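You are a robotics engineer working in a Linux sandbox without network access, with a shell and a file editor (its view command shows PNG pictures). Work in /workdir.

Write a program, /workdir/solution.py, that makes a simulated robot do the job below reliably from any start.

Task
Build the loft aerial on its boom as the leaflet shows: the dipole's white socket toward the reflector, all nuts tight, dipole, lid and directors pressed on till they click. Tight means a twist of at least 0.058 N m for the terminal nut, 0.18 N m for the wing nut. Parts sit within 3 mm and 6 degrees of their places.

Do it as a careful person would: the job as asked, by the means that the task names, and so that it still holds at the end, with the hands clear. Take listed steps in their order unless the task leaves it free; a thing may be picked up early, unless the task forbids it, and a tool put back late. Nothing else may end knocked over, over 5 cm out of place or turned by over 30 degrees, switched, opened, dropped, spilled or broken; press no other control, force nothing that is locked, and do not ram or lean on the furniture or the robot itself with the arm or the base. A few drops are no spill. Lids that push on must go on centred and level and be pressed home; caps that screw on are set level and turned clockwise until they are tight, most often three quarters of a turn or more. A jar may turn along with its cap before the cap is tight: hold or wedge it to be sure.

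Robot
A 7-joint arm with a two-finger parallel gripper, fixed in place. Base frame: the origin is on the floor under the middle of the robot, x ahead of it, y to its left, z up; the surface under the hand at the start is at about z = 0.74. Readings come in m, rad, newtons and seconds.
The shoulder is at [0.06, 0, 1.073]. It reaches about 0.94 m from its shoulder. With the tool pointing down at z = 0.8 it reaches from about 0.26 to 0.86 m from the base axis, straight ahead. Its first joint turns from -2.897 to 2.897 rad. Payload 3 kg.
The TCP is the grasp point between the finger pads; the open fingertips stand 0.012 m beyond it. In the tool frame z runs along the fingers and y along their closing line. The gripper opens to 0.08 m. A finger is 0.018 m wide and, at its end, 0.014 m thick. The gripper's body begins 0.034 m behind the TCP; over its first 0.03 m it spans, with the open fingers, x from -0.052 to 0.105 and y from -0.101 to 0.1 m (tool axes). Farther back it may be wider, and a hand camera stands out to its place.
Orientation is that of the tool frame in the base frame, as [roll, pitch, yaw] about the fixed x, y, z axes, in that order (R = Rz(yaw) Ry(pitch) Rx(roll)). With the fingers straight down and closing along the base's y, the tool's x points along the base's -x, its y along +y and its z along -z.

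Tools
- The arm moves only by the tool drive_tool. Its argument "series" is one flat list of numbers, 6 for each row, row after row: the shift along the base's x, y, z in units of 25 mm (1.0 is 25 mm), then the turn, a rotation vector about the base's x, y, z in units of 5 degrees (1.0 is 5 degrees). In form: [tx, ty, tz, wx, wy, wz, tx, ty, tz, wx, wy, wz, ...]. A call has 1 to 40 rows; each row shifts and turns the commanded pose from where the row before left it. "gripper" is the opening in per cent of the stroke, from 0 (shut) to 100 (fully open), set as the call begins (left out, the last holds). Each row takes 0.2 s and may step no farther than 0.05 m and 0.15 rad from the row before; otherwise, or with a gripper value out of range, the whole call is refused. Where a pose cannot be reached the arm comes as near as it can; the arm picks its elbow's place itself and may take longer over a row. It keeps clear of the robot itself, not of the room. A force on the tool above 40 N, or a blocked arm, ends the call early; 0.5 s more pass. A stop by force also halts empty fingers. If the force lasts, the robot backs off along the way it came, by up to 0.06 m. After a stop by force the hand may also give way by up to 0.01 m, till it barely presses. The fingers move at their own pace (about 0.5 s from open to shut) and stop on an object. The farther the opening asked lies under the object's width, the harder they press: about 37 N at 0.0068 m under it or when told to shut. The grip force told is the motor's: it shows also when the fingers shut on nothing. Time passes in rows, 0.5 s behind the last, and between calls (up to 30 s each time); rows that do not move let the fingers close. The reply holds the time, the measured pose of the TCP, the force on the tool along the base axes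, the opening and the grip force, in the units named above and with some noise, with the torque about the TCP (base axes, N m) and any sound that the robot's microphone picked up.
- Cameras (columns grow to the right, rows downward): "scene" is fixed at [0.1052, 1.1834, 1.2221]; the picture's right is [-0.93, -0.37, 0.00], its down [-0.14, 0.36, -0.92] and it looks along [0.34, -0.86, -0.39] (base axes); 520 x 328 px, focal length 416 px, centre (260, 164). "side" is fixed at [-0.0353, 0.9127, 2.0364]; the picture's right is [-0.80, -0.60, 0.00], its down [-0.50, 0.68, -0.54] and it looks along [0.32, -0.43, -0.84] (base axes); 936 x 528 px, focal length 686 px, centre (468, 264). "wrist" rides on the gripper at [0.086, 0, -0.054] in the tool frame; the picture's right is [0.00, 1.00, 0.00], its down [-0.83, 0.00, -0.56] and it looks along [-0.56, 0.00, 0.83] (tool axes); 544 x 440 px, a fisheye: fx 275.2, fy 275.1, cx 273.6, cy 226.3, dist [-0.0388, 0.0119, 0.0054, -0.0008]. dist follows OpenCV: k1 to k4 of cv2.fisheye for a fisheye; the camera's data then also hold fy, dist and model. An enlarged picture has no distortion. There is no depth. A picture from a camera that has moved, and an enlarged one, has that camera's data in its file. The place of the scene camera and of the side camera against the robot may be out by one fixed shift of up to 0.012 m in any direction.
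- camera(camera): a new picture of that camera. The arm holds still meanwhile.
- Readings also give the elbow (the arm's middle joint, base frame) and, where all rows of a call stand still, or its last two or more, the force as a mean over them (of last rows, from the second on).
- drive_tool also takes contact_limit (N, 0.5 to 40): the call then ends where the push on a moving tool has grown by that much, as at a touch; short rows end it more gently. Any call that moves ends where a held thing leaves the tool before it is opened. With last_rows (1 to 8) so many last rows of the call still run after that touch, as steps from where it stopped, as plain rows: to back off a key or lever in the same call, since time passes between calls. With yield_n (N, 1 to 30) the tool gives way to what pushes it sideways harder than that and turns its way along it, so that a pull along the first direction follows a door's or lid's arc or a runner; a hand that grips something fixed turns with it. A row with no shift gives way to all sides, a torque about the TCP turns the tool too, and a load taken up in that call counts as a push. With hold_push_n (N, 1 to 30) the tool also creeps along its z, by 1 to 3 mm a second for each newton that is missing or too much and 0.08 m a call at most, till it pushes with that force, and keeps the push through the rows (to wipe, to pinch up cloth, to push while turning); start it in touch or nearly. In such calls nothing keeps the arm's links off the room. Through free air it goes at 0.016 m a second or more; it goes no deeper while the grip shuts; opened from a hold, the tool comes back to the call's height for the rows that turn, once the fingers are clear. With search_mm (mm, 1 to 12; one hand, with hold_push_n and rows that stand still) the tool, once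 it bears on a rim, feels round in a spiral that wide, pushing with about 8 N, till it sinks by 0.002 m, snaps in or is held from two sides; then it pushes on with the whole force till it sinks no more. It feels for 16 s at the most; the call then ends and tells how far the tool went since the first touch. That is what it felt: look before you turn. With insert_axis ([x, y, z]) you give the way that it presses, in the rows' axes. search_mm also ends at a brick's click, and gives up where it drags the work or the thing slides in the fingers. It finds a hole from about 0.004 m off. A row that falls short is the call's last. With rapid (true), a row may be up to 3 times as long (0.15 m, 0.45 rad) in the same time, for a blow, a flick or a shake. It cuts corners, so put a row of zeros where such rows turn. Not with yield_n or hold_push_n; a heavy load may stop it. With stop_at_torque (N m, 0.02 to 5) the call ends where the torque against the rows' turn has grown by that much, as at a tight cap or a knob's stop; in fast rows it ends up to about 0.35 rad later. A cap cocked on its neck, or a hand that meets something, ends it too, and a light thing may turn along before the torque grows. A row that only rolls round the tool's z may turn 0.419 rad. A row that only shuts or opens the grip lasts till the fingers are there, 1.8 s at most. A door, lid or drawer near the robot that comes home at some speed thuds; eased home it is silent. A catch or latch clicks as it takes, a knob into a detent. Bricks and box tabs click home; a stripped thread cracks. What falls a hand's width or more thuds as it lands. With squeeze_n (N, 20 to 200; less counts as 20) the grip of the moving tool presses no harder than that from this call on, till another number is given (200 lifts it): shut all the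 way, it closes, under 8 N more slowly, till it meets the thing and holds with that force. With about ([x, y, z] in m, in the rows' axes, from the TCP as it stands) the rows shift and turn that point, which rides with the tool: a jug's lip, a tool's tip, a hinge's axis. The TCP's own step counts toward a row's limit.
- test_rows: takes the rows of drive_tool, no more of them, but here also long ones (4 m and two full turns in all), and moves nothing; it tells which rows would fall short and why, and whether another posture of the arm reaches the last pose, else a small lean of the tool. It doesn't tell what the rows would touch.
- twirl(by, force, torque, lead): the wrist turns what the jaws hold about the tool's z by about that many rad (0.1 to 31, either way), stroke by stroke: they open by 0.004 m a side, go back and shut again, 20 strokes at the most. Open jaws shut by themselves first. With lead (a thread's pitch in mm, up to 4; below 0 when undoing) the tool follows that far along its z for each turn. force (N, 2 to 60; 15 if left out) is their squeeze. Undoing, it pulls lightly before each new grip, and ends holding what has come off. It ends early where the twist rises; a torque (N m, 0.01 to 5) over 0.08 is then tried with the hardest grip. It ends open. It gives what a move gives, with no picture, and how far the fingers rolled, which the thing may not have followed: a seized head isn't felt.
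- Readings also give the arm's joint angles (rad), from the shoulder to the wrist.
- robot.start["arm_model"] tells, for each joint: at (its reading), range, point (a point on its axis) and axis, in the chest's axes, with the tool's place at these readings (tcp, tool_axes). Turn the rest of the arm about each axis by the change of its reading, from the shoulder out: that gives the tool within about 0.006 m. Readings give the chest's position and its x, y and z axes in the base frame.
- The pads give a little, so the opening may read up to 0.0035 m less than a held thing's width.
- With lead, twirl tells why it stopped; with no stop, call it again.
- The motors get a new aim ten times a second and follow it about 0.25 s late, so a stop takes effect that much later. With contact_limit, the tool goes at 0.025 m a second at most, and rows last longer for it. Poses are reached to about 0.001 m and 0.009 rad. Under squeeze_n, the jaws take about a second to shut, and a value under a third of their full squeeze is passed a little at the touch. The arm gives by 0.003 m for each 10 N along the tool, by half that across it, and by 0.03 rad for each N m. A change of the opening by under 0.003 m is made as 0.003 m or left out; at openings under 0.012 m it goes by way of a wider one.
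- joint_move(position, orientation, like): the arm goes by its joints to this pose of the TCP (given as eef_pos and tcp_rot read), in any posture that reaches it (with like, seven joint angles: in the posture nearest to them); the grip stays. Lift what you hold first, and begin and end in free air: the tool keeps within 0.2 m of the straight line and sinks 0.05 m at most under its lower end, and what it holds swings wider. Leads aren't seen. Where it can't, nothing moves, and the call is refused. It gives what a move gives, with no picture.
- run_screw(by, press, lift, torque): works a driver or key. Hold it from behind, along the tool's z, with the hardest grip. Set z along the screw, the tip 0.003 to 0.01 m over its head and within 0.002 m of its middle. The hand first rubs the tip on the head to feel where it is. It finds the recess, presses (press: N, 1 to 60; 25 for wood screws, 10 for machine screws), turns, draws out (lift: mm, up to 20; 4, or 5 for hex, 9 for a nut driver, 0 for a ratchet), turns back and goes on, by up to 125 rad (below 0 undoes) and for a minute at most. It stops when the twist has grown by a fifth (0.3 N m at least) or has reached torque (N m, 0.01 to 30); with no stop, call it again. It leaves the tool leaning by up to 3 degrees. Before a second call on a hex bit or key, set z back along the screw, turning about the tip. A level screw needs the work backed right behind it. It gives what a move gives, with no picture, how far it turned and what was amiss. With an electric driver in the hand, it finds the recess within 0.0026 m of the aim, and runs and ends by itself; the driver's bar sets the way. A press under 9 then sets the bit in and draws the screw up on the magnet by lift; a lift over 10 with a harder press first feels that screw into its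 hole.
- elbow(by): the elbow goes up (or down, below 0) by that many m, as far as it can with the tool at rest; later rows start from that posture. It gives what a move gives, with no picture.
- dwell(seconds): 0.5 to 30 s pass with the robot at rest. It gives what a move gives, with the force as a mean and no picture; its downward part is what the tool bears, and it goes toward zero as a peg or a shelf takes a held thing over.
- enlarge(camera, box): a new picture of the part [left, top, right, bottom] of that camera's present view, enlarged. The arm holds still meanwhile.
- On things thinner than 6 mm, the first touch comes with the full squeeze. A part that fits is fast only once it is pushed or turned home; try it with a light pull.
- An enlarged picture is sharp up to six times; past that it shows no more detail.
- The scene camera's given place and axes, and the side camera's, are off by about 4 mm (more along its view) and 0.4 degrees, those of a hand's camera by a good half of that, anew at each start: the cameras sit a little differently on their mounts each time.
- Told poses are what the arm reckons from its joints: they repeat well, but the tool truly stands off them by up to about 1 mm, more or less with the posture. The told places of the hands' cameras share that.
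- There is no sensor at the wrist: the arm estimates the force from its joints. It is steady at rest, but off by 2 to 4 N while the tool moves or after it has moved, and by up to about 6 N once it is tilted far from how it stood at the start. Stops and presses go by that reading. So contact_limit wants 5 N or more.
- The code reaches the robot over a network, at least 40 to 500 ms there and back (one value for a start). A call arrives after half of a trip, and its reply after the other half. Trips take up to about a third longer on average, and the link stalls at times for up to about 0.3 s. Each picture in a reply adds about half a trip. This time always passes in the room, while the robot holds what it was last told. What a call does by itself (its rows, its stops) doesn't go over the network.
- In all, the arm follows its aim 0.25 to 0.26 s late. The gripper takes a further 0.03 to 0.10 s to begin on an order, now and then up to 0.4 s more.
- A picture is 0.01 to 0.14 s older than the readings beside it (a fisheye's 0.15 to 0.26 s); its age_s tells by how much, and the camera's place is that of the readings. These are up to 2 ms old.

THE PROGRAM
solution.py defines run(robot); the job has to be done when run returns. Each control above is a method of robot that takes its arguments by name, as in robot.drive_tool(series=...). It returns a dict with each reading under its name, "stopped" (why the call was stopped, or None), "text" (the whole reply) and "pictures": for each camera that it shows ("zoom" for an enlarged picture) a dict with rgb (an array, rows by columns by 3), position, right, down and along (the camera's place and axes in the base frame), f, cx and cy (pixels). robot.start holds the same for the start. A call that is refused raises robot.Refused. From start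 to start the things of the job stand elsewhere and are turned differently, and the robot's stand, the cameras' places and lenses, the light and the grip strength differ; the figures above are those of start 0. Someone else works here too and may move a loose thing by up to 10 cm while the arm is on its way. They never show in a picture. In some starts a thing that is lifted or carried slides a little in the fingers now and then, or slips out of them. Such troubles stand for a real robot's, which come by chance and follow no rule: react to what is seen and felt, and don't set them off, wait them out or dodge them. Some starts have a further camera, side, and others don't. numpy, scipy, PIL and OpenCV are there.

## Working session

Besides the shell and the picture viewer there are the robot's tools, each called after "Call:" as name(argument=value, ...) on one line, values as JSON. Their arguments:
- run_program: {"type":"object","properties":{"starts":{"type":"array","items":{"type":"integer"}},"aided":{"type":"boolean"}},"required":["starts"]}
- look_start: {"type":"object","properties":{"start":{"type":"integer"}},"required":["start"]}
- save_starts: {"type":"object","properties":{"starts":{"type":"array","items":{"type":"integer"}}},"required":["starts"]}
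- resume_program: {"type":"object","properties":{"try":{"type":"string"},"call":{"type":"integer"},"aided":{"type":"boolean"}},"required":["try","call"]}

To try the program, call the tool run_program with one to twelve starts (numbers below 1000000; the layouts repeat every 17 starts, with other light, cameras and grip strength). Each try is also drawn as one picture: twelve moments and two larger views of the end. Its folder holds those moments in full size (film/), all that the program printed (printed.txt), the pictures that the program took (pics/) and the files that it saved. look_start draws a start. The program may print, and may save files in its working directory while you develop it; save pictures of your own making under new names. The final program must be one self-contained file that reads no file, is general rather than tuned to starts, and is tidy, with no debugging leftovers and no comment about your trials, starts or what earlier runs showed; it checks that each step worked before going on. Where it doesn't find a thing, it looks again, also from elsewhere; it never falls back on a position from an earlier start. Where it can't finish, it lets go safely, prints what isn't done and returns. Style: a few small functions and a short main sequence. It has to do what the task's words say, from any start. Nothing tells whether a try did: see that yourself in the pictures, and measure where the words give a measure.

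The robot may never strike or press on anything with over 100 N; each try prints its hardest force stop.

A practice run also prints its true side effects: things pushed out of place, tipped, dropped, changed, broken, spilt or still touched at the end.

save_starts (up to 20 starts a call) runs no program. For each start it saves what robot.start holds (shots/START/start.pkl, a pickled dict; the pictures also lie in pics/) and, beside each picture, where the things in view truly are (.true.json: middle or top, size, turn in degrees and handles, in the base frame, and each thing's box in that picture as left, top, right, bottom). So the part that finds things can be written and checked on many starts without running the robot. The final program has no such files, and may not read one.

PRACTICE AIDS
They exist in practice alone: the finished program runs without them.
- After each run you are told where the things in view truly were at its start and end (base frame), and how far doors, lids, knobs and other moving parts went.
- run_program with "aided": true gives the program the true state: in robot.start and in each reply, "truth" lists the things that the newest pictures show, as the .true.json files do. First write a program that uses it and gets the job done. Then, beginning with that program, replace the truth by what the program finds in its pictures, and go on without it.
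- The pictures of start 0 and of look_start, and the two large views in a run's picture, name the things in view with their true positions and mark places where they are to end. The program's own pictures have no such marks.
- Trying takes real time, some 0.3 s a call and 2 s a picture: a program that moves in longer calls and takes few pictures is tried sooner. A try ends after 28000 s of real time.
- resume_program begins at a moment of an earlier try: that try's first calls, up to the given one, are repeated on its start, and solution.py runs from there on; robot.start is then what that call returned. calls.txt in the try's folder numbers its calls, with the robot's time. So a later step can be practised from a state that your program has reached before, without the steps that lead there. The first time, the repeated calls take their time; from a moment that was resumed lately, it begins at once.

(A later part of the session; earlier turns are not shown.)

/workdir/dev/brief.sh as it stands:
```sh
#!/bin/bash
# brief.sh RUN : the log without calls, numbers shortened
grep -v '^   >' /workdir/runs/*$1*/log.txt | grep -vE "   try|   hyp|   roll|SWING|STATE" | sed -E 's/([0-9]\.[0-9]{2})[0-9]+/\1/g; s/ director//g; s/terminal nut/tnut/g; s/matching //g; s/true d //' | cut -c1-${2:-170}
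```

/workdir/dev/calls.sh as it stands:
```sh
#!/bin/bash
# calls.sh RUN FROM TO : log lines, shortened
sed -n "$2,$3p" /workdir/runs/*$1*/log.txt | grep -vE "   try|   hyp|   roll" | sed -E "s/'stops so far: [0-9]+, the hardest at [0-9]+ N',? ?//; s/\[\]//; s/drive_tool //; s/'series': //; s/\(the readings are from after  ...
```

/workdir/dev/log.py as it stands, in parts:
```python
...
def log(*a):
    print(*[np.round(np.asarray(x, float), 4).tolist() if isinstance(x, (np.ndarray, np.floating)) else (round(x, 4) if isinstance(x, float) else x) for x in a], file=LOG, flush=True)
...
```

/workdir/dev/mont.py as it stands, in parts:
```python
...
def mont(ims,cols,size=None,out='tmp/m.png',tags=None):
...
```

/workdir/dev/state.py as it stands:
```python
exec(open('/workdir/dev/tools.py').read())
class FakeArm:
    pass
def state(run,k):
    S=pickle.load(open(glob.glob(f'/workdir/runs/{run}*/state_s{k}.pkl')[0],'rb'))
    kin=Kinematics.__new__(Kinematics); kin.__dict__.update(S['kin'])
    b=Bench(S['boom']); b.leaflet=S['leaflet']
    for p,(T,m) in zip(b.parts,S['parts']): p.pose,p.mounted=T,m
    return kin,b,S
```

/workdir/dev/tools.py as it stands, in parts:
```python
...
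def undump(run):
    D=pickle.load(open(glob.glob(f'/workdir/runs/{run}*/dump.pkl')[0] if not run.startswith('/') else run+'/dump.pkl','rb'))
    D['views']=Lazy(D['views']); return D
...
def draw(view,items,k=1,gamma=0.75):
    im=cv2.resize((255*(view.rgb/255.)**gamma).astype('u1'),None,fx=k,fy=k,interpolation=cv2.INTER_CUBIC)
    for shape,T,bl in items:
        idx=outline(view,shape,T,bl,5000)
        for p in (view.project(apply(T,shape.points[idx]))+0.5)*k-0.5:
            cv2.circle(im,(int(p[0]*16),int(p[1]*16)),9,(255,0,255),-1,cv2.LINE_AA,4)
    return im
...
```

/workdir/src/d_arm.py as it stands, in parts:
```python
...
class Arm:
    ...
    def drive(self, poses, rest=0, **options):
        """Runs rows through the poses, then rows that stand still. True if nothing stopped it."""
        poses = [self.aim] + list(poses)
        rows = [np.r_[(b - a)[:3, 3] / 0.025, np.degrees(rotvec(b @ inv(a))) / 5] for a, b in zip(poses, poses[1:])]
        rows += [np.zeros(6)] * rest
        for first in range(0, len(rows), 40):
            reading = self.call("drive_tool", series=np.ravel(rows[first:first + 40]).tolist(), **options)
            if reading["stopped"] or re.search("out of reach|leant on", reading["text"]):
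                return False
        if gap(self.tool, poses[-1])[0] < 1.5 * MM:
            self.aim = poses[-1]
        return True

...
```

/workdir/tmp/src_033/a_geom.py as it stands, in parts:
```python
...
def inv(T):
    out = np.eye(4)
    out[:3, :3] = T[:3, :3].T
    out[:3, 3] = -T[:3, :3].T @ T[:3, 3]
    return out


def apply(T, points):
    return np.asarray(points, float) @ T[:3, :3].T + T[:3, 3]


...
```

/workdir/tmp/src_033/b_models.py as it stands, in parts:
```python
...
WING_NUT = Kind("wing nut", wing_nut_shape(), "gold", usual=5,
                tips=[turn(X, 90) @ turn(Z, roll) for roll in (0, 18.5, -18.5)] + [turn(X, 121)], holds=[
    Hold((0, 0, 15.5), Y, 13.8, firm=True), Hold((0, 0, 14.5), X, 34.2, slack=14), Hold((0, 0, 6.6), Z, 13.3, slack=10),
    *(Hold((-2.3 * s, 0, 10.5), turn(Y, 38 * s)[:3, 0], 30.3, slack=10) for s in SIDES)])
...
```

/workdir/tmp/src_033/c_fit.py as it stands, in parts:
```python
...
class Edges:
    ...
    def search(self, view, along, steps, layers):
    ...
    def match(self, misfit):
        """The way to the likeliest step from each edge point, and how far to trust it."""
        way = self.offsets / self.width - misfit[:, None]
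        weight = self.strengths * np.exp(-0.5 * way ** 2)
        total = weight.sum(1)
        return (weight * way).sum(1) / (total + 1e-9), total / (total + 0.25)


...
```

```bash
cd /workdir; dev/brief.sh 034_start223 150 | awk '/STEP 0/{exit} {print}' | grep -E "wing|survey" | cut -c1-140; cat > tmp/t2.py <<'E'
exec(open('/workdir/dev/state.py').read())
D=undump('034_start223'); V=D['views']
kin,b,S=state('034_start223',0); kin,b1,S=state('034_start223',1)
for x in (b,b1): print(apply(inv(b.table),x.parts[1].middle), x.parts[1].middle)
ims=[draw(V[17],[(WING_NUT.shape,b.parts[1].pose,[])]),draw(V[18],[(WING_NUT.shape,b1.parts[1].pose,[])])]
D=undump('034_start224'); V=D['views']
import re
n=[int(m[1]) for m in re.finditer(r"survey (\d+) missing \['reflector'\]",open('runs/034_start224/log.txt').read())]
print(n[:8]); n=[k for k in n if k>20]
ims+=[V[n[0]].rgb,V[n[1]].rgb]
mont(ims,2,600,tags=['17','18',str(n[0]),str(n[1])])
E
python3 tmp/t2.py
```

```text
survey 12 missing ['reflector', 'wing nut', 'dipole', 'board', 'lid', 'blue']
found wing nut 0.32 0.99 0.84 [[538.7, 174.2, 0.4] tilt 90 yaw 161.0 vs 40.0]
survey 13 missing ['reflector', 'dipole', 'board', 'lid']
survey 14 missing ['reflector', 'dipole']
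survey 15 missing ['reflector', 'dipole']
survey 16 missing []
[0.3918 0.333  0.0069] [0.6917 0.5852 0.7474]
[0.365  0.3697 0.0069] [0.6986 0.6301 0.7474]
[40, 41, 42, 43, 44, 45, 46, 47]
```

View /workdir/tmp/m.png

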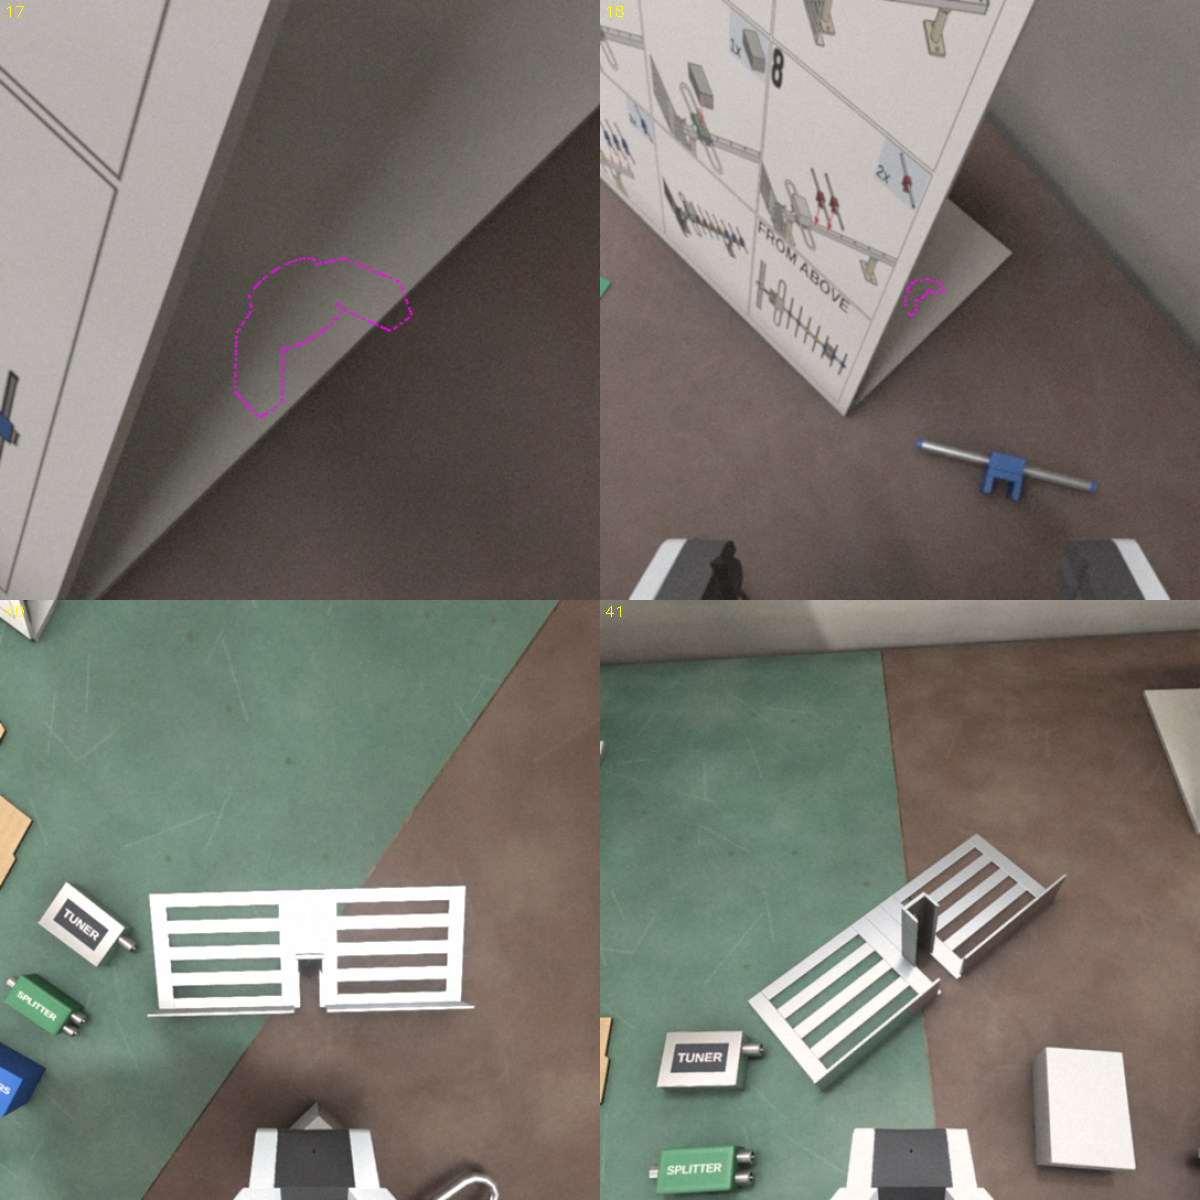

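```bash
cd /workdir; n=$(grep -n "held thing left" runs/034_start226/log.txt | tail -2 | head -1 | cut -d: -f1); dev/calls.sh 034_start226 $((n-14)) $((n+1)) 170 | grep -v "{1, cl"; echo; dev/brief.sh 034_start228 170 | awk '/STEP 2/{f=1} f' | head -14; dev/brief.sh 034_start228 170 | grep -n "dipole" | head -8
```

```text
locate 90 yellow director as yellow director True q 0.7078 sight 0.9981 edges 0.8667 moved 2.115 up 1.0 [true d [-0.6, 0.1, 0.8] tilt 0 yaw 51.0 vs 51.3]
MOUNT yellow director hold 1 margin 0.007 q7 0.1291
   > 1750.0 {4, gripper: 40.25} p [0.5364, 0.0653, 0.9167] F [2.1, -1.0, -1.3] Tz -0.02 w 0.0323 0.1  
   > 1753.1 {11} p [0.4834, 0.0668, 0.8108] F [0.7, -0.6, -0.9] Tz 0.06 w 0.0323 0.0  
   > 1754.2 {1} p [0.4832, 0.0667, 0.8107] F [0.8, -1.1, -1.2] Tz 0.05 w 0.0323 0.0  
standoff 91 0.9563 [0.3358, -0.1909, 0.0] 0.0268 [true d [-0.2, -0.0, 0.8] tilt 0 yaw 51.0 vs 51.2]
   > 1757.2 {2, cl: 8} p [0.4837, 0.0665, 0.7755] F [-0.6, -1.2, 0.6] Tz 0.07 w 0.0323 0.0  
   > 1763.7 {4, gripper: 0.0, squeeze_n: 60} p [0.485, 0.066, 0.7754] F [-0.2, -0.7, -1.1] Tz 0.01 w 0.0186 42.1  
gripped 18.6 19.8 [0.2332, 0.0434, -0.0392]
   > 1766.3 {6, cl: 12} p [0.4854, 0.0661, 0.8112] F [0.7, 0.1, -1.6] Tz -0.07 w 0.0186 42.1  
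   > 1768.4 {21} p [0.4903, 0.1407, 0.8732] F [1.5, -0.6, -1.4] Tz 0.1 w 0.0 29.3 stopped in row 7: the held thing left the tool; the commanded pose is now the measured o
TROUBLE a move fell short (stopped in row 7: the held thing left the tool)

==== STEP 2 dipole t 623.5
locate 38 dipole as dipole True q 0.95 sight 0.99 edges 0.75 moved 12.61 up 1.0 [[-1.3, -0.3, 0.4] tilt 0 yaw 130.0 vs 130.2]
PREP dipole hold 10 twist -40.19 margin 0.00 lean -40.0 -40.0 to [-0.19, 0.15] tilt [0.0, 0.0]
standoff 39 0.85 [0.15, 0.91, 0.0] 1.19 [[-1.0, 0.7, 0.4] tilt 0 yaw 130.0 vs 131.4]
gripped 0.0 40.0 [-0.70, -0.70, -0.46]
TROUBLE the grip on the dipole missed
found dipole 0.83 0.88 0.50 [[-11.2, 18.3, 13.3] tilt 0 yaw 128.0 vs 127.2]
survey 40 missing []
locate 41 dipole as dipole True q 0.91 sight 0.50 edges 0.90 moved 26.18 up 1.0 [[-0.4, -1.8, 0.4] tilt 0 yaw 128.0 vs 128.2]
TROUBLE the hand cannot get at the dipole
locate 42 dipole as dipole False q 0.83 sight 0.40 edges 0.77 moved 1.65 up 1.0 [[-1.7, -0.8, 0.4] tilt 0 yaw 128.0 vs 128.2]
found dipole 0.78 0.69 0.57 [[-15.3, 12.8, 13.3] tilt 0 yaw 128.0 vs 128.8]
locate 43 dipole as dipole False q 0.91 sight 0.47 edges 0.87 moved 23.62 up 1.0 [[-1.3, -1.2, 0.4] tilt 0 yaw 128.0 vs 127.9]
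survey 44 missing ['dipole']
11:survey 10 missing ['reflector', 'dipole', 'board', 'tnut', 'lid']
13:survey 11 missing ['reflector', 'dipole', 'board', 'lid']
16:survey 12 missing ['reflector', 'dipole']
17:found dipole 0.89 0.50 0.76 [[-10.1, 9.0, 0.4] tilt 0 yaw 130.0 vs -50.5]
75:==== STEP 2 dipole t 623.5
76:locate 38 dipole as dipole True q 0.95 sight 0.99 edges 0.75 moved 12.61 up 1.0 [[-1.3, -0.3, 0.4] tilt 0 yaw 130.0 vs 130.2]
77:PREP dipole hold 10 twist -40.19 margin 0.00 lean -40.0 -40.0 to [-0.19, 0.15] tilt [0.0, 0.0]
80:TROUBLE the grip on the dipole missed
```

```bash
cd /workdir; dev/brief.sh 034_start234 160 | awk '/STEP 7/{f=1} f' | grep -vE "^survey|^down|narrow" | head -42
```

```text
==== STEP 7 red t 1468.8
locate 77 red as red False q 0.39 sight 0.99 edges 0.46 moved 9.24 up 1.0 [[0.8, -5.8, -3.2] tilt 50 yaw 74.0 vs 77.1]
found red 0.71 0.99 0.66 [[-0.3, -4.4, -3.2] tilt 50 yaw 74.0 vs 79.6]
locate 79 red as red True q 0.63 sight 0.99 edges 0.58 moved 0.28 up 1.0 [[-0.2, -4.1, -3.2] tilt 50 yaw 74.0 vs 78.2]
MOUNT red hold 1 margin 0.00 q7 -2.75
standoff 80 0.52 [0.72, -0.34, 0.0] 0.12 [[0.6, -4.5, -3.2] tilt 50 yaw 74.0 vs 78.1]
gripped 0.0 19.8 [1.24, -3.01, 6.82]
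TROUBLE the grip on the red missed
FORGET blue 0.26 [[-5.7, -4.2, -1.6] tilt 87 yaw 74.0 vs -177.9]
found red 0.66 0.99 0.72 [[2.2, 2.7, -4.6] tilt 74 yaw 43.0 vs -108.0]
found blue 0.93 0.90 0.75 [[-0.2, 2.5, -1.6] tilt 87 yaw 74.0 vs -176.3]
locate 82 red as red False q 0.21 sight 0.99 edges 0.0 moved 10.71 up 1.0 [[0.3, -6.9, -0.2] tilt 74 yaw 43.0 vs 72.5]
found red 0.68 0.99 0.78 [[2.4, 2.7, -4.6] tilt 74 yaw 43.0 vs -107.0]
locate 84 red as red False q 0.52 sight 0.99 edges 0.62 moved 14.34 up 1.0 [[-0.9, -10.6, -0.2] tilt 74 yaw 43.0 vs 70.7]
found red 0.61 0.99 0.57 [[0.6, 0.2, -4.6] tilt 74 yaw 43.0 vs -107.6]
locate 85 red as red True q 0.63 sight 0.99 edges 0.54 moved 3.50 up 0.0 [[1.7, -3.2, -4.6] tilt 74 yaw 43.0 vs -106.1]
PREP red hold 2 twist 0 margin 0.00 lean 34.0 -52.0 to [0.33, -0.11] tilt [90.0, 0.0]
standoff 86 0.31 [-1.65, 0.27, 0.0] 0.46 [[0.0, -2.9, -4.6] tilt 74 yaw 43.0 vs -106.6]
TROUBLE the red is not where it was
found red 0.64 0.99 0.77 [[2.5, 3.0, -4.6] tilt 74 yaw 43.0 vs -107.7]
found blue 0.63 0.61 0.78 [[0.0, 0.9, 0.4] tilt 90 yaw 156.0 vs -118.3]
locate 88 red as red False q 0.49 sight 0.83 edges 0.51 moved 3.78 up 0.0 [[2.6, -0.8, -4.6] tilt 74 yaw 43.0 vs -108.6]
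found red 0.61 0.78 0.71 [[2.6, 2.9, -4.6] tilt 74 yaw 43.0 vs -106.9]
locate 90 red as red False q 0.41 sight 0.83 edges 0.53 moved 10.40 up 1.0 [[1.3, -6.4, -0.2] tilt 74 yaw 43.0 vs 65.5]
FORGET blue 0.5 [[0.5, 3.1, -1.6] tilt 87 yaw 74.0 vs -175.1]
found blue 0.63 0.95 0.57 [[-1.9, 4.6, -1.6] tilt 87 yaw 74.0 vs 177.9]
found red 0.59 0.79 0.76 [[2.8, 2.4, -4.6] tilt 74 yaw 43.0 vs -108.0]
locate 92 red as red True q 0.62 sight 0.77 edges 0.55 moved 5.86 up 0.0 [[1.4, -3.3, -4.6] tilt 74 yaw 43.0 vs -106.0]
locate 93 yellow as yellow True q 0.72 sight 0.99 edges 0.90 moved 1.25 up 0.0 [[1.0, 1.9, 0.4] tilt 90 yaw -157.0 vs -157.5]
PREP yellow hold 2 twist 0 margin 0.00 lean 34.0 -52.0 to [0.33, -0.13] tilt [90.0, 0.0]
standoff 94 0.94 [-0.78, -1.44, 0.0] 0.25 [[0.3, 0.4, 0.4] tilt 90 yaw -157.0 vs -157.3]
gripped 23.6 23.8 [-0.08, -0.21, -0.47]
locate 95 yellow as yellow True q 0.87 sight 0.99 edges 0.85 moved 2.86 up 1.0 [[0.4, 1.0, 0.8] tilt 0 yaw 142.0 vs 142.2]
locate 96 red as red False q 0.13 sight 0.85 edges 0.0 moved 6.16 up 1.0 [[-2.4, -5.2, -0.2] tilt 74 yaw 43.0 vs 72.5]
found red 0.71 0.77 0.80 [[2.3, 3.2, -4.6] tilt 74 yaw 43.0 vs -106.5]
locate 98 red as red True q 0.69 sight 0.80 edges 0.53 moved 4.19 up 0.0 [[0.2, -0.5, -4.6] tilt 74 yaw 43.0 vs -107.9]
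locate 99 red as red True q 0.69 sight 0.99 edges 0.87 moved 0.52 up 0.0 [[0.8, 2.1, 0.4] tilt 90 yaw -116.0 vs -115.9]
PREP red hold 2 twist 0 margin 0.00 lean 34.0 -52.0 to [0.25, -0.13] tilt [90.0, 0.0]
standoff 100 0.90 [0.34, -1.30, 0.0] 0.03 [[1.1, 0.8, 0.4] tilt 90 yaw -116.0 vs -115.9]
gripped 23.6 23.8 [-0.33, 0.11, 0.12]
locate 101 red as red True q 0.79 sight 0.99 edges 0.87 moved 2.33 up 1.0 [[-0.2, 1.6, 0.8] tilt 0 yaw 144.0 vs 143.7]
locate 102 red as red False q 0.15 sight 0.82 edges 0.0 moved 7.50 up 1.0 [[-1.7, -6.2, -0.2] tilt 74 yaw 43.0 vs 72.5]
```

```bash
cd /workdir; dev/brief.sh 034_start234 170 | grep -B6 -A4 "red touched down early" | cut -c1-150; cat > tmp/t2.py <<'E'
exec(open('/workdir/dev/state.py').read())
V=undump('034_start234')['views']; ims=[V[79].rgb,V[85].rgb]
V=undump('034_start228')['views']; ims+=[V[38].rgb,V[39].rgb,V[41].rgb]
V=undump('034_start226')['views']; ims+=[V[92].rgb]
mont(ims,3,440,tags=['234:79','85','228:38','39','41','226:92'])
E
python3 tmp/t2.py
```

```text
locate 26 lid as lid True q 0.97 sight 0.99 edges 1.0 moved 0.65 up 1.0 [[0.8, -0.3, 0.5] tilt 0 yaw -153.0 vs 27.2]
locate 27 red as red True q 0.71 sight 0.97 edges 0.93 moved 0.70 up 0.0 [[0.3, 0.3, 0.4] tilt 90 yaw 34.0 vs 34.2]
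PREP red hold 2 twist -4.26 margin 0.00 lean -30.0 -30.0 to [0.55, 0.02] tilt [90.0, 90.0]
standoff 28 0.88 [-1.53, 1.19, 0.0] 0.05 [[-1.2, 1.5, 0.4] tilt 90 yaw 34.0 vs 34.3]
gripped 23.6 23.8 [0.22, -0.17, 0.12]
down [0.35, -0.84, 13.62]
TROUBLE the red touched down early
FORGET blue 0.0 [[18.0, 53.2, -0.6] tilt 90 yaw -18.0 vs -104.3]
found red 0.65 0.99 0.78 [[2.4, 4.0, -5.6] tilt 66 yaw 58.0 vs -107.7]
survey 29 missing ['blue']
locate 30 red as red True q 0.67 sight 0.99 edges 0.94 moved 1.41 up 0.0 [[0.3, 1.8, 0.4] tilt 90 yaw 162.0 vs 161.8]
```

View /workdir/tmp/m.png

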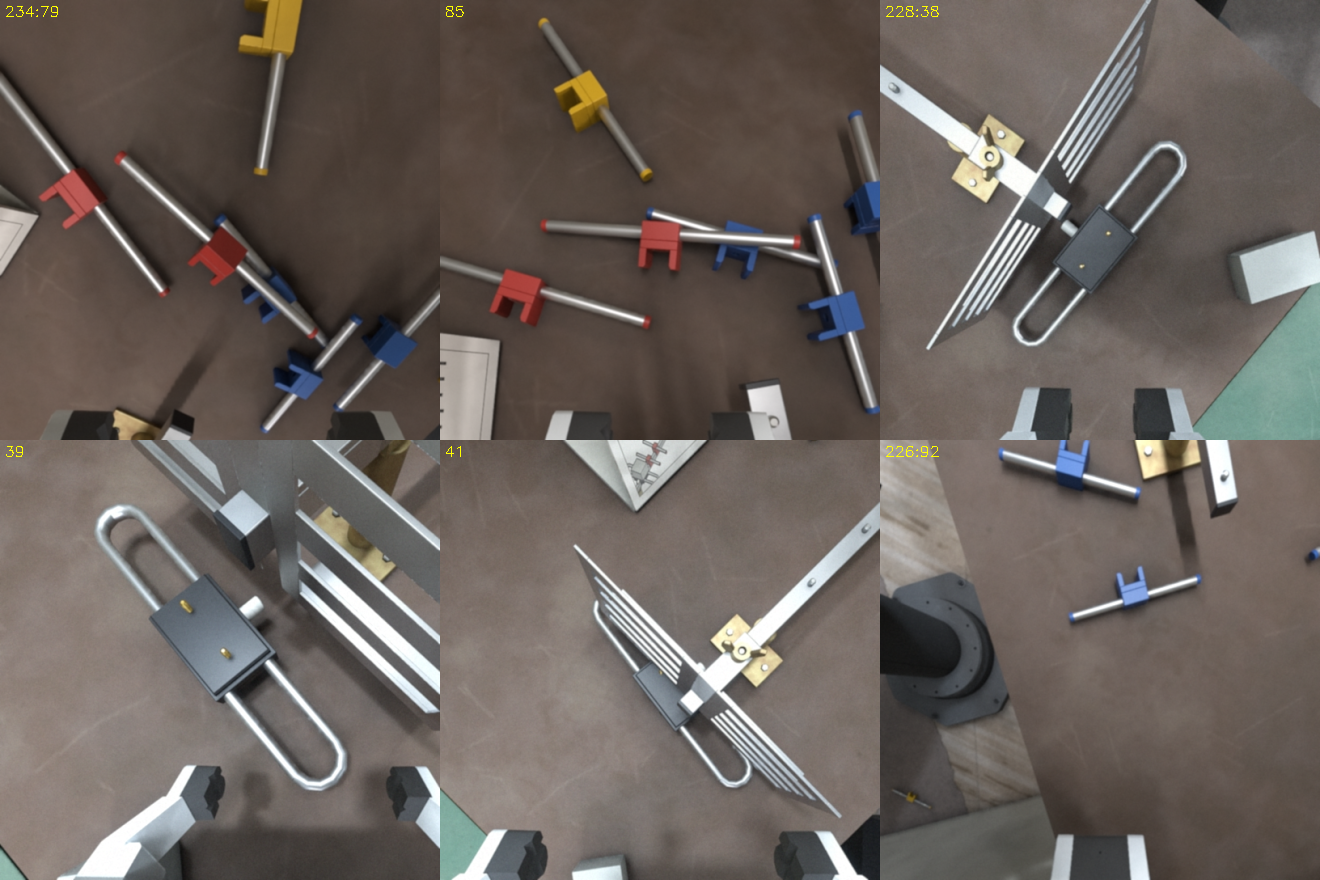

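```bash
cd /workdir; cat > dev/st_drop.py <<'E'
exec(open('/workdir/dev/state.py').read())
import re
for run in sorted(glob.glob('/workdir/runs/'+sys.argv[1]+'*')):
    try: L=open(run+'/log.txt').read().split('\n'); kin,b,S=state(run.split('/')[-1],0)
    except Exception: continue
    for i,l in enumerate(L):
        if 'held thing left' in l and l.startswith('   >'):
            p=np.array(eval(re.search(r' p (\[.*?\])',l)[1])); t=float(l.split()[1])
            j=max(k for k in range(i) if L[k].startswith('gripped')); p0=np.array(eval(re.search(r' p (\[.*?\])',L[j-1])[1])); t0=float(L[j-1].split()[1])
            what=[x for x in L[:i] if x.startswith(('PREP','MOUNT'))][-1]; name=re.match(r'\w+ (.*?) hold (\d+)',what)
            f=next((x for x in L[i:i+150] if x.startswith('found '+name[1])),'')
            nxt=next((x for x in L[i:i+200] if x.startswith('   > ') and 'gripper' in x and "0.0, 'sq" in x),'')
            q=np.array(eval(re.search(r' p (\[.*?\])',nxt)[1])) if nxt and f else p*np.nan
            tilt=re.search(r'tilt (\d+)',f)
            print(run[-3:],what[:4],name[1][:8],'h'+name[2],'dt %.1f'%(t-t0),'rise %d'%((p[2]-p0[2])*1000),'at',apply(inv(b.table),p)[:2].round(2),'scatter %.0f'%(np.linalg.norm((q-p)[:2])*1000),'tilt',tilt and tilt[1])
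E
python3 dev/st_drop.py '03[34]'; python3 dev/st_drop.py '029'
```

```text
208 MOUN wing nut h0 dt 193.0 rise 88 at [ 0. -0.] scatter nan tilt None
208 PREP blue dir h2 dt 6.9 rise 50 at [0.46 0.16] scatter 122 tilt 90
209 PREP wing nut h1 dt 3.8 rise 136 at [-0.18 -0.14] scatter 59 tilt 90
209 PREP terminal h6 dt 5.9 rise 43 at [-0.18 -0.18] scatter 43 tilt 90
211 MOUN matching h0 dt 6.1 rise 80 at [ 0.25 -0.08] scatter 16 tilt 0
211 PREP blue dir h2 dt 5.2 rise 50 at [ 0.53 -0.08] scatter 73 tilt 90
211 PREP blue dir h2 dt 8.8 rise 93 at [ 0.58 -0.05] scatter 108 tilt 90
224 PREP reflecto h1 dt 4.3 rise 144 at [-0.31  0.14] scatter nan tilt None
225 PREP wing nut h1 dt 18.0 rise 67 at [ 0.11 -0.13] scatter 238 tilt 121
225 PREP yellow d h2 dt 9.4 rise 25 at [ 0.64 -0.15] scatter 84 tilt 180
225 PREP yellow d h5 dt 20.9 rise 8 at [0.58 0.08] scatter 10 tilt 90
225 PREP yellow d h2 dt 16.0 rise 59 at [ 0.6  -0.05] scatter 70 tilt 90
225 MOUN yellow d h0 dt 6.7 rise 103 at [0.41 0.05] scatter 102 tilt 90
225 MOUN yellow d h0 dt 5.6 rise 103 at [0.48 0.08] scatter 16 tilt 0
226 PREP wing nut h4 dt 4.6 rise 64 at [ 0.06 -0.13] scatter 18 tilt 90
226 PREP matching h0 dt 12.3 rise 11 at [0.71 0.03] scatter 465 tilt 0
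226 MOUN yellow d h1 dt 4.7 rise 97 at [ 0.56 -0.12] scatter nan tilt None
230 PREP blue dir h2 dt 16.5 rise 101 at [ 0.49 -0.12] scatter 120 tilt 0
230 PREP blue dir h2 dt 5.0 rise 89 at [ 0.62 -0.09] scatter 88 tilt 90
231 PREP dipole h8 dt 4.0 rise 113 at [-0.13 -0.07] scatter 8 tilt 0
232 PREP wing nut h1 dt 7.0 rise 144 at [-0.19  0.03] scatter 131 tilt 121
232 MOUN terminal h4 dt 4.8 rise 160 at [-0.16 -0.07] scatter 20 tilt 0
233 MOUN wing nut h0 dt 209.9 rise 87 at [-0.  0.] scatter nan tilt None
208 PREP wing nut h1 dt 4.5 rise 59 at [-0.03 -0.16] scatter 282 tilt 90
209 PREP wing nut h1 dt 6.2 rise 173 at [ 0.04 -0.12] scatter 90 tilt 90
211 MOUN wing nut h0 dt 23.1 rise 115 at [ 0.03 -0.01] scatter nan tilt 0
```

```bash
cd /workdir; for k in "229 out.of.reach" "231 passed.its.limit" "232 did.not.come.up"; do set -- $k; n=$(grep -n "TROUBLE.*$2" runs/034_start$1/log.txt | head -1 | cut -d: -f1); echo "== $1"; head -$n runs/034_start$1/log.txt | grep -E "^(PREP|MOUNT|locate|LEVEL)" | tail -1 | cut -c1-130;  sed -n "$((n-3)),$((n-1))p" runs/034_start$1/log.txt | sed -E "s/drive_tool //; s/'series': //; s/'//g" | cut -c1-330; done
```

```text
== 229
PREP wing nut hold 1 twist 0 margin 0.0025 lean 34.0 -51.5 to [0.115, -0.135] tilt [121.0, 0.0]
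   > 85.8 {4, gripper: 51.5} p [0.1158, 0.5982, 0.856] F [-0.1, 0.5, -0.8] Tz 0.08 w 0.0411 0.1  
   > 89.3 {14} p [0.076, 0.5816, 0.8706] F [1.6, -0.5, -2.4] Tz 0.09 w 0.0411 0.1  
   > 90.1 {2} p [0.0766, 0.5817, 0.8453] F [1.3, 0.6, -2.1] Tz 0.1 w 0.0411 0.1  ["out of reach, approached as far as the arm can: row 1 (row 1: the arm would meet the robots body; short by 0.015 m and 0.0 rad)"]
== 231
MOUNT wing nut hold 0 margin 0.007 q7 -0.8503
STATE s2 calls 281 views 40
==== STEP 2 dipole t 694.9
   > 699.4 {20} p [0.1083, 0.6244, 0.8473] F [-0.4, 1.0, -2.2] Tz -0.11 w 0.0211 0.1 stopped in row 2: the force on the tool passed its limit at 40 N (the readings are from after the stop); the commanded pose is now the measured one [stops so far: 1, the hardest at 40 N, stopped in row 2: the force on the tool passed its limit a
== 232
PREP dipole hold 2 twist 0 margin 0.0025 lean 16.0 16.0 to [-0.163, 0.1918] tilt [0.0, 0.0]
   > 185.4 {4, gripper: 0.0, squeeze_n: 60} p [0.5261, -0.0948, 0.7612] F [2.1, 0.5, 0.2] Tz 0.31 w 0.0086 43.0  
gripped 8.6 10.0 [0.076, 0.0594, -0.2002]
   > 188.8 {12, contact_limit: 12} p [0.5606, -0.0642, 0.7647] F [2.3, -5.1, 0.4] Tz 0.25 w 0.0094 43.3 stopped in row 8: the force on the tool changed by as much as was asked; the commanded pose now lies on the rows line, as far along as the tool got ["stopped in row 8: the force on the tool changed by as much as was asked; the
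```

```bash
cd /workdir; n=$(grep -n "STATE s2" runs/034_start231/log.txt | cut -d: -f1); sed -n "$((n-9)),$((n-1))p" runs/034_start231/log.txt | sed -E "s/drive_tool //; s/'series': //; s/'//g; s/; the commanded.*//" | cut -c1-230; for r in 033_start208 034_start233; do n=$(grep -n "held thing left" runs/$r/log.txt | head -1 | cut -d: -f1); echo $r; sed -n "$((n-4)),$((n+3))p" runs/$r/log.txt | sed -E "s/drive_tool //; s/'series': //; s/'//g; s/; the commanded.*//" | cut -c1-200; done; grep -h "tight after" runs/03[34]*/log.txt | awk '{printf $3" "}'
```

```text
   > 685.1 {3} p [0.1094, 0.627, 0.8413] F [0.8, 0.1, -2.1] Tz -0.07 w 0.0197 0.0  
   > 689.7 {28, stop_at_torque: 0.45} p [0.1084, 0.6258, 0.8413] F [-1.4, 1.7, -2.8] Tz 0.25 w 0.0185 6.3 stopped in row 14: the torque grew by the amount asked
   torque stop at 80.3393
   > 691.7 {3} p [0.1083, 0.6259, 0.8411] F [-1.6, 2.4, -1.7] Tz -0.08 w 0.0202 0.1  
   > 693.5 {17, stop_at_torque: 0.45} p [0.108, 0.6267, 0.8414] F [0.0, 0.2, -4.1] Tz 0.19 w 0.0189 10.1 stopped in row 5: the torque grew by the amount asked
   torque stop at 72.3179
   tight after 12
   > 694.9 {5, contact_limit: 12} p [0.1083, 0.6263, 0.8429] F [-0.1, 0.8, 0.6] Tz 0.41 w 0.0185 8.7 stopped in row 2: the force on the tool changed by as much as was asked
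seated 39 wing nut 0.7209 [0.5642, 0.7749, 2.0268] [-0.2999, 0.1104, -0.9732] [true d [0.2, 0.4, -0.6] tilt 0 yaw -79.0 vs -78.0]
033_start208
   > 567.7 {3} p [0.1454, 0.6604, 0.8417] F [0.8, 0.6, -0.6] Tz 0.31 w 0.0205 0.0  
   > 569.1 {11, stop_at_torque: 0.45} p [0.1452, 0.6603, 0.8417] F [1.1, -0.7, 1.0] Tz 0.74 w 0.0201 16.1 stopped in row 5: the torque grew by the amount asked
   torque stop at 41.8938
   tight after 12
   > 569.7 {5, contact_limit: 12} p [0.1454, 0.6604, 0.8441] F [1.9, 0.0, 0.4] Tz 0.18 w 0.0201 0.0 stopped in row 1: the held thing left the tool
seated 33 wing nut 0.7624 [1.5771, 1.3046, 2.4851] [-0.3234, 0.062, -5.0611] [true d [0.4, -0.3, -0.7] tilt 0 yaw 58.0 vs -117.5]
   > 573.3 {14} p [0.1438, 0.658, 0.9303] F [2.3, 0.7, -0.1] Tz 0.29 w 0.0201 0.1  
   > 574.7 joint_move {} p [0.1442, 0.6578, 0.9307] F [0.3, -0.6, 0.4] Tz 0.28 w 0.0201 0.1  
034_start233
   > 594.6 {3} p [0.2504, 0.4863, 0.8426] F [2.2, -0.7, 1.3] Tz -0.1 w 0.0202 0.1  
   > 596.2 {16, stop_at_torque: 0.45} p [0.2523, 0.4885, 0.8416] F [5.4, 6.0, 1.1] Tz 0.18 w 0.0209 10.6 stopped in row 6: the torque grew by the amount asked
   torque stop at 62.2911
   tight after 16
   > 597.1 {5, contact_limit: 12} p [0.2524, 0.4895, 0.8429] F [2.1, -0.5, 3.0] Tz 0.33 w 0.0191 28.3 stopped in row 1: the held thing left the tool
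seated 39 wing nut 0.7538 [1.0619, 0.3896, 2.3904] [-0.7085, 0.1418, 3.1773] [true d [-0.3, 1.0, -0.7] tilt 0 yaw 80.0 vs -104.1]
STATE s2 calls 262 views 40
==== STEP 2 dipole t 597.1
12 12 12 12 12 12 12 12 12 12 12 12 12 12 12 16 12 
```

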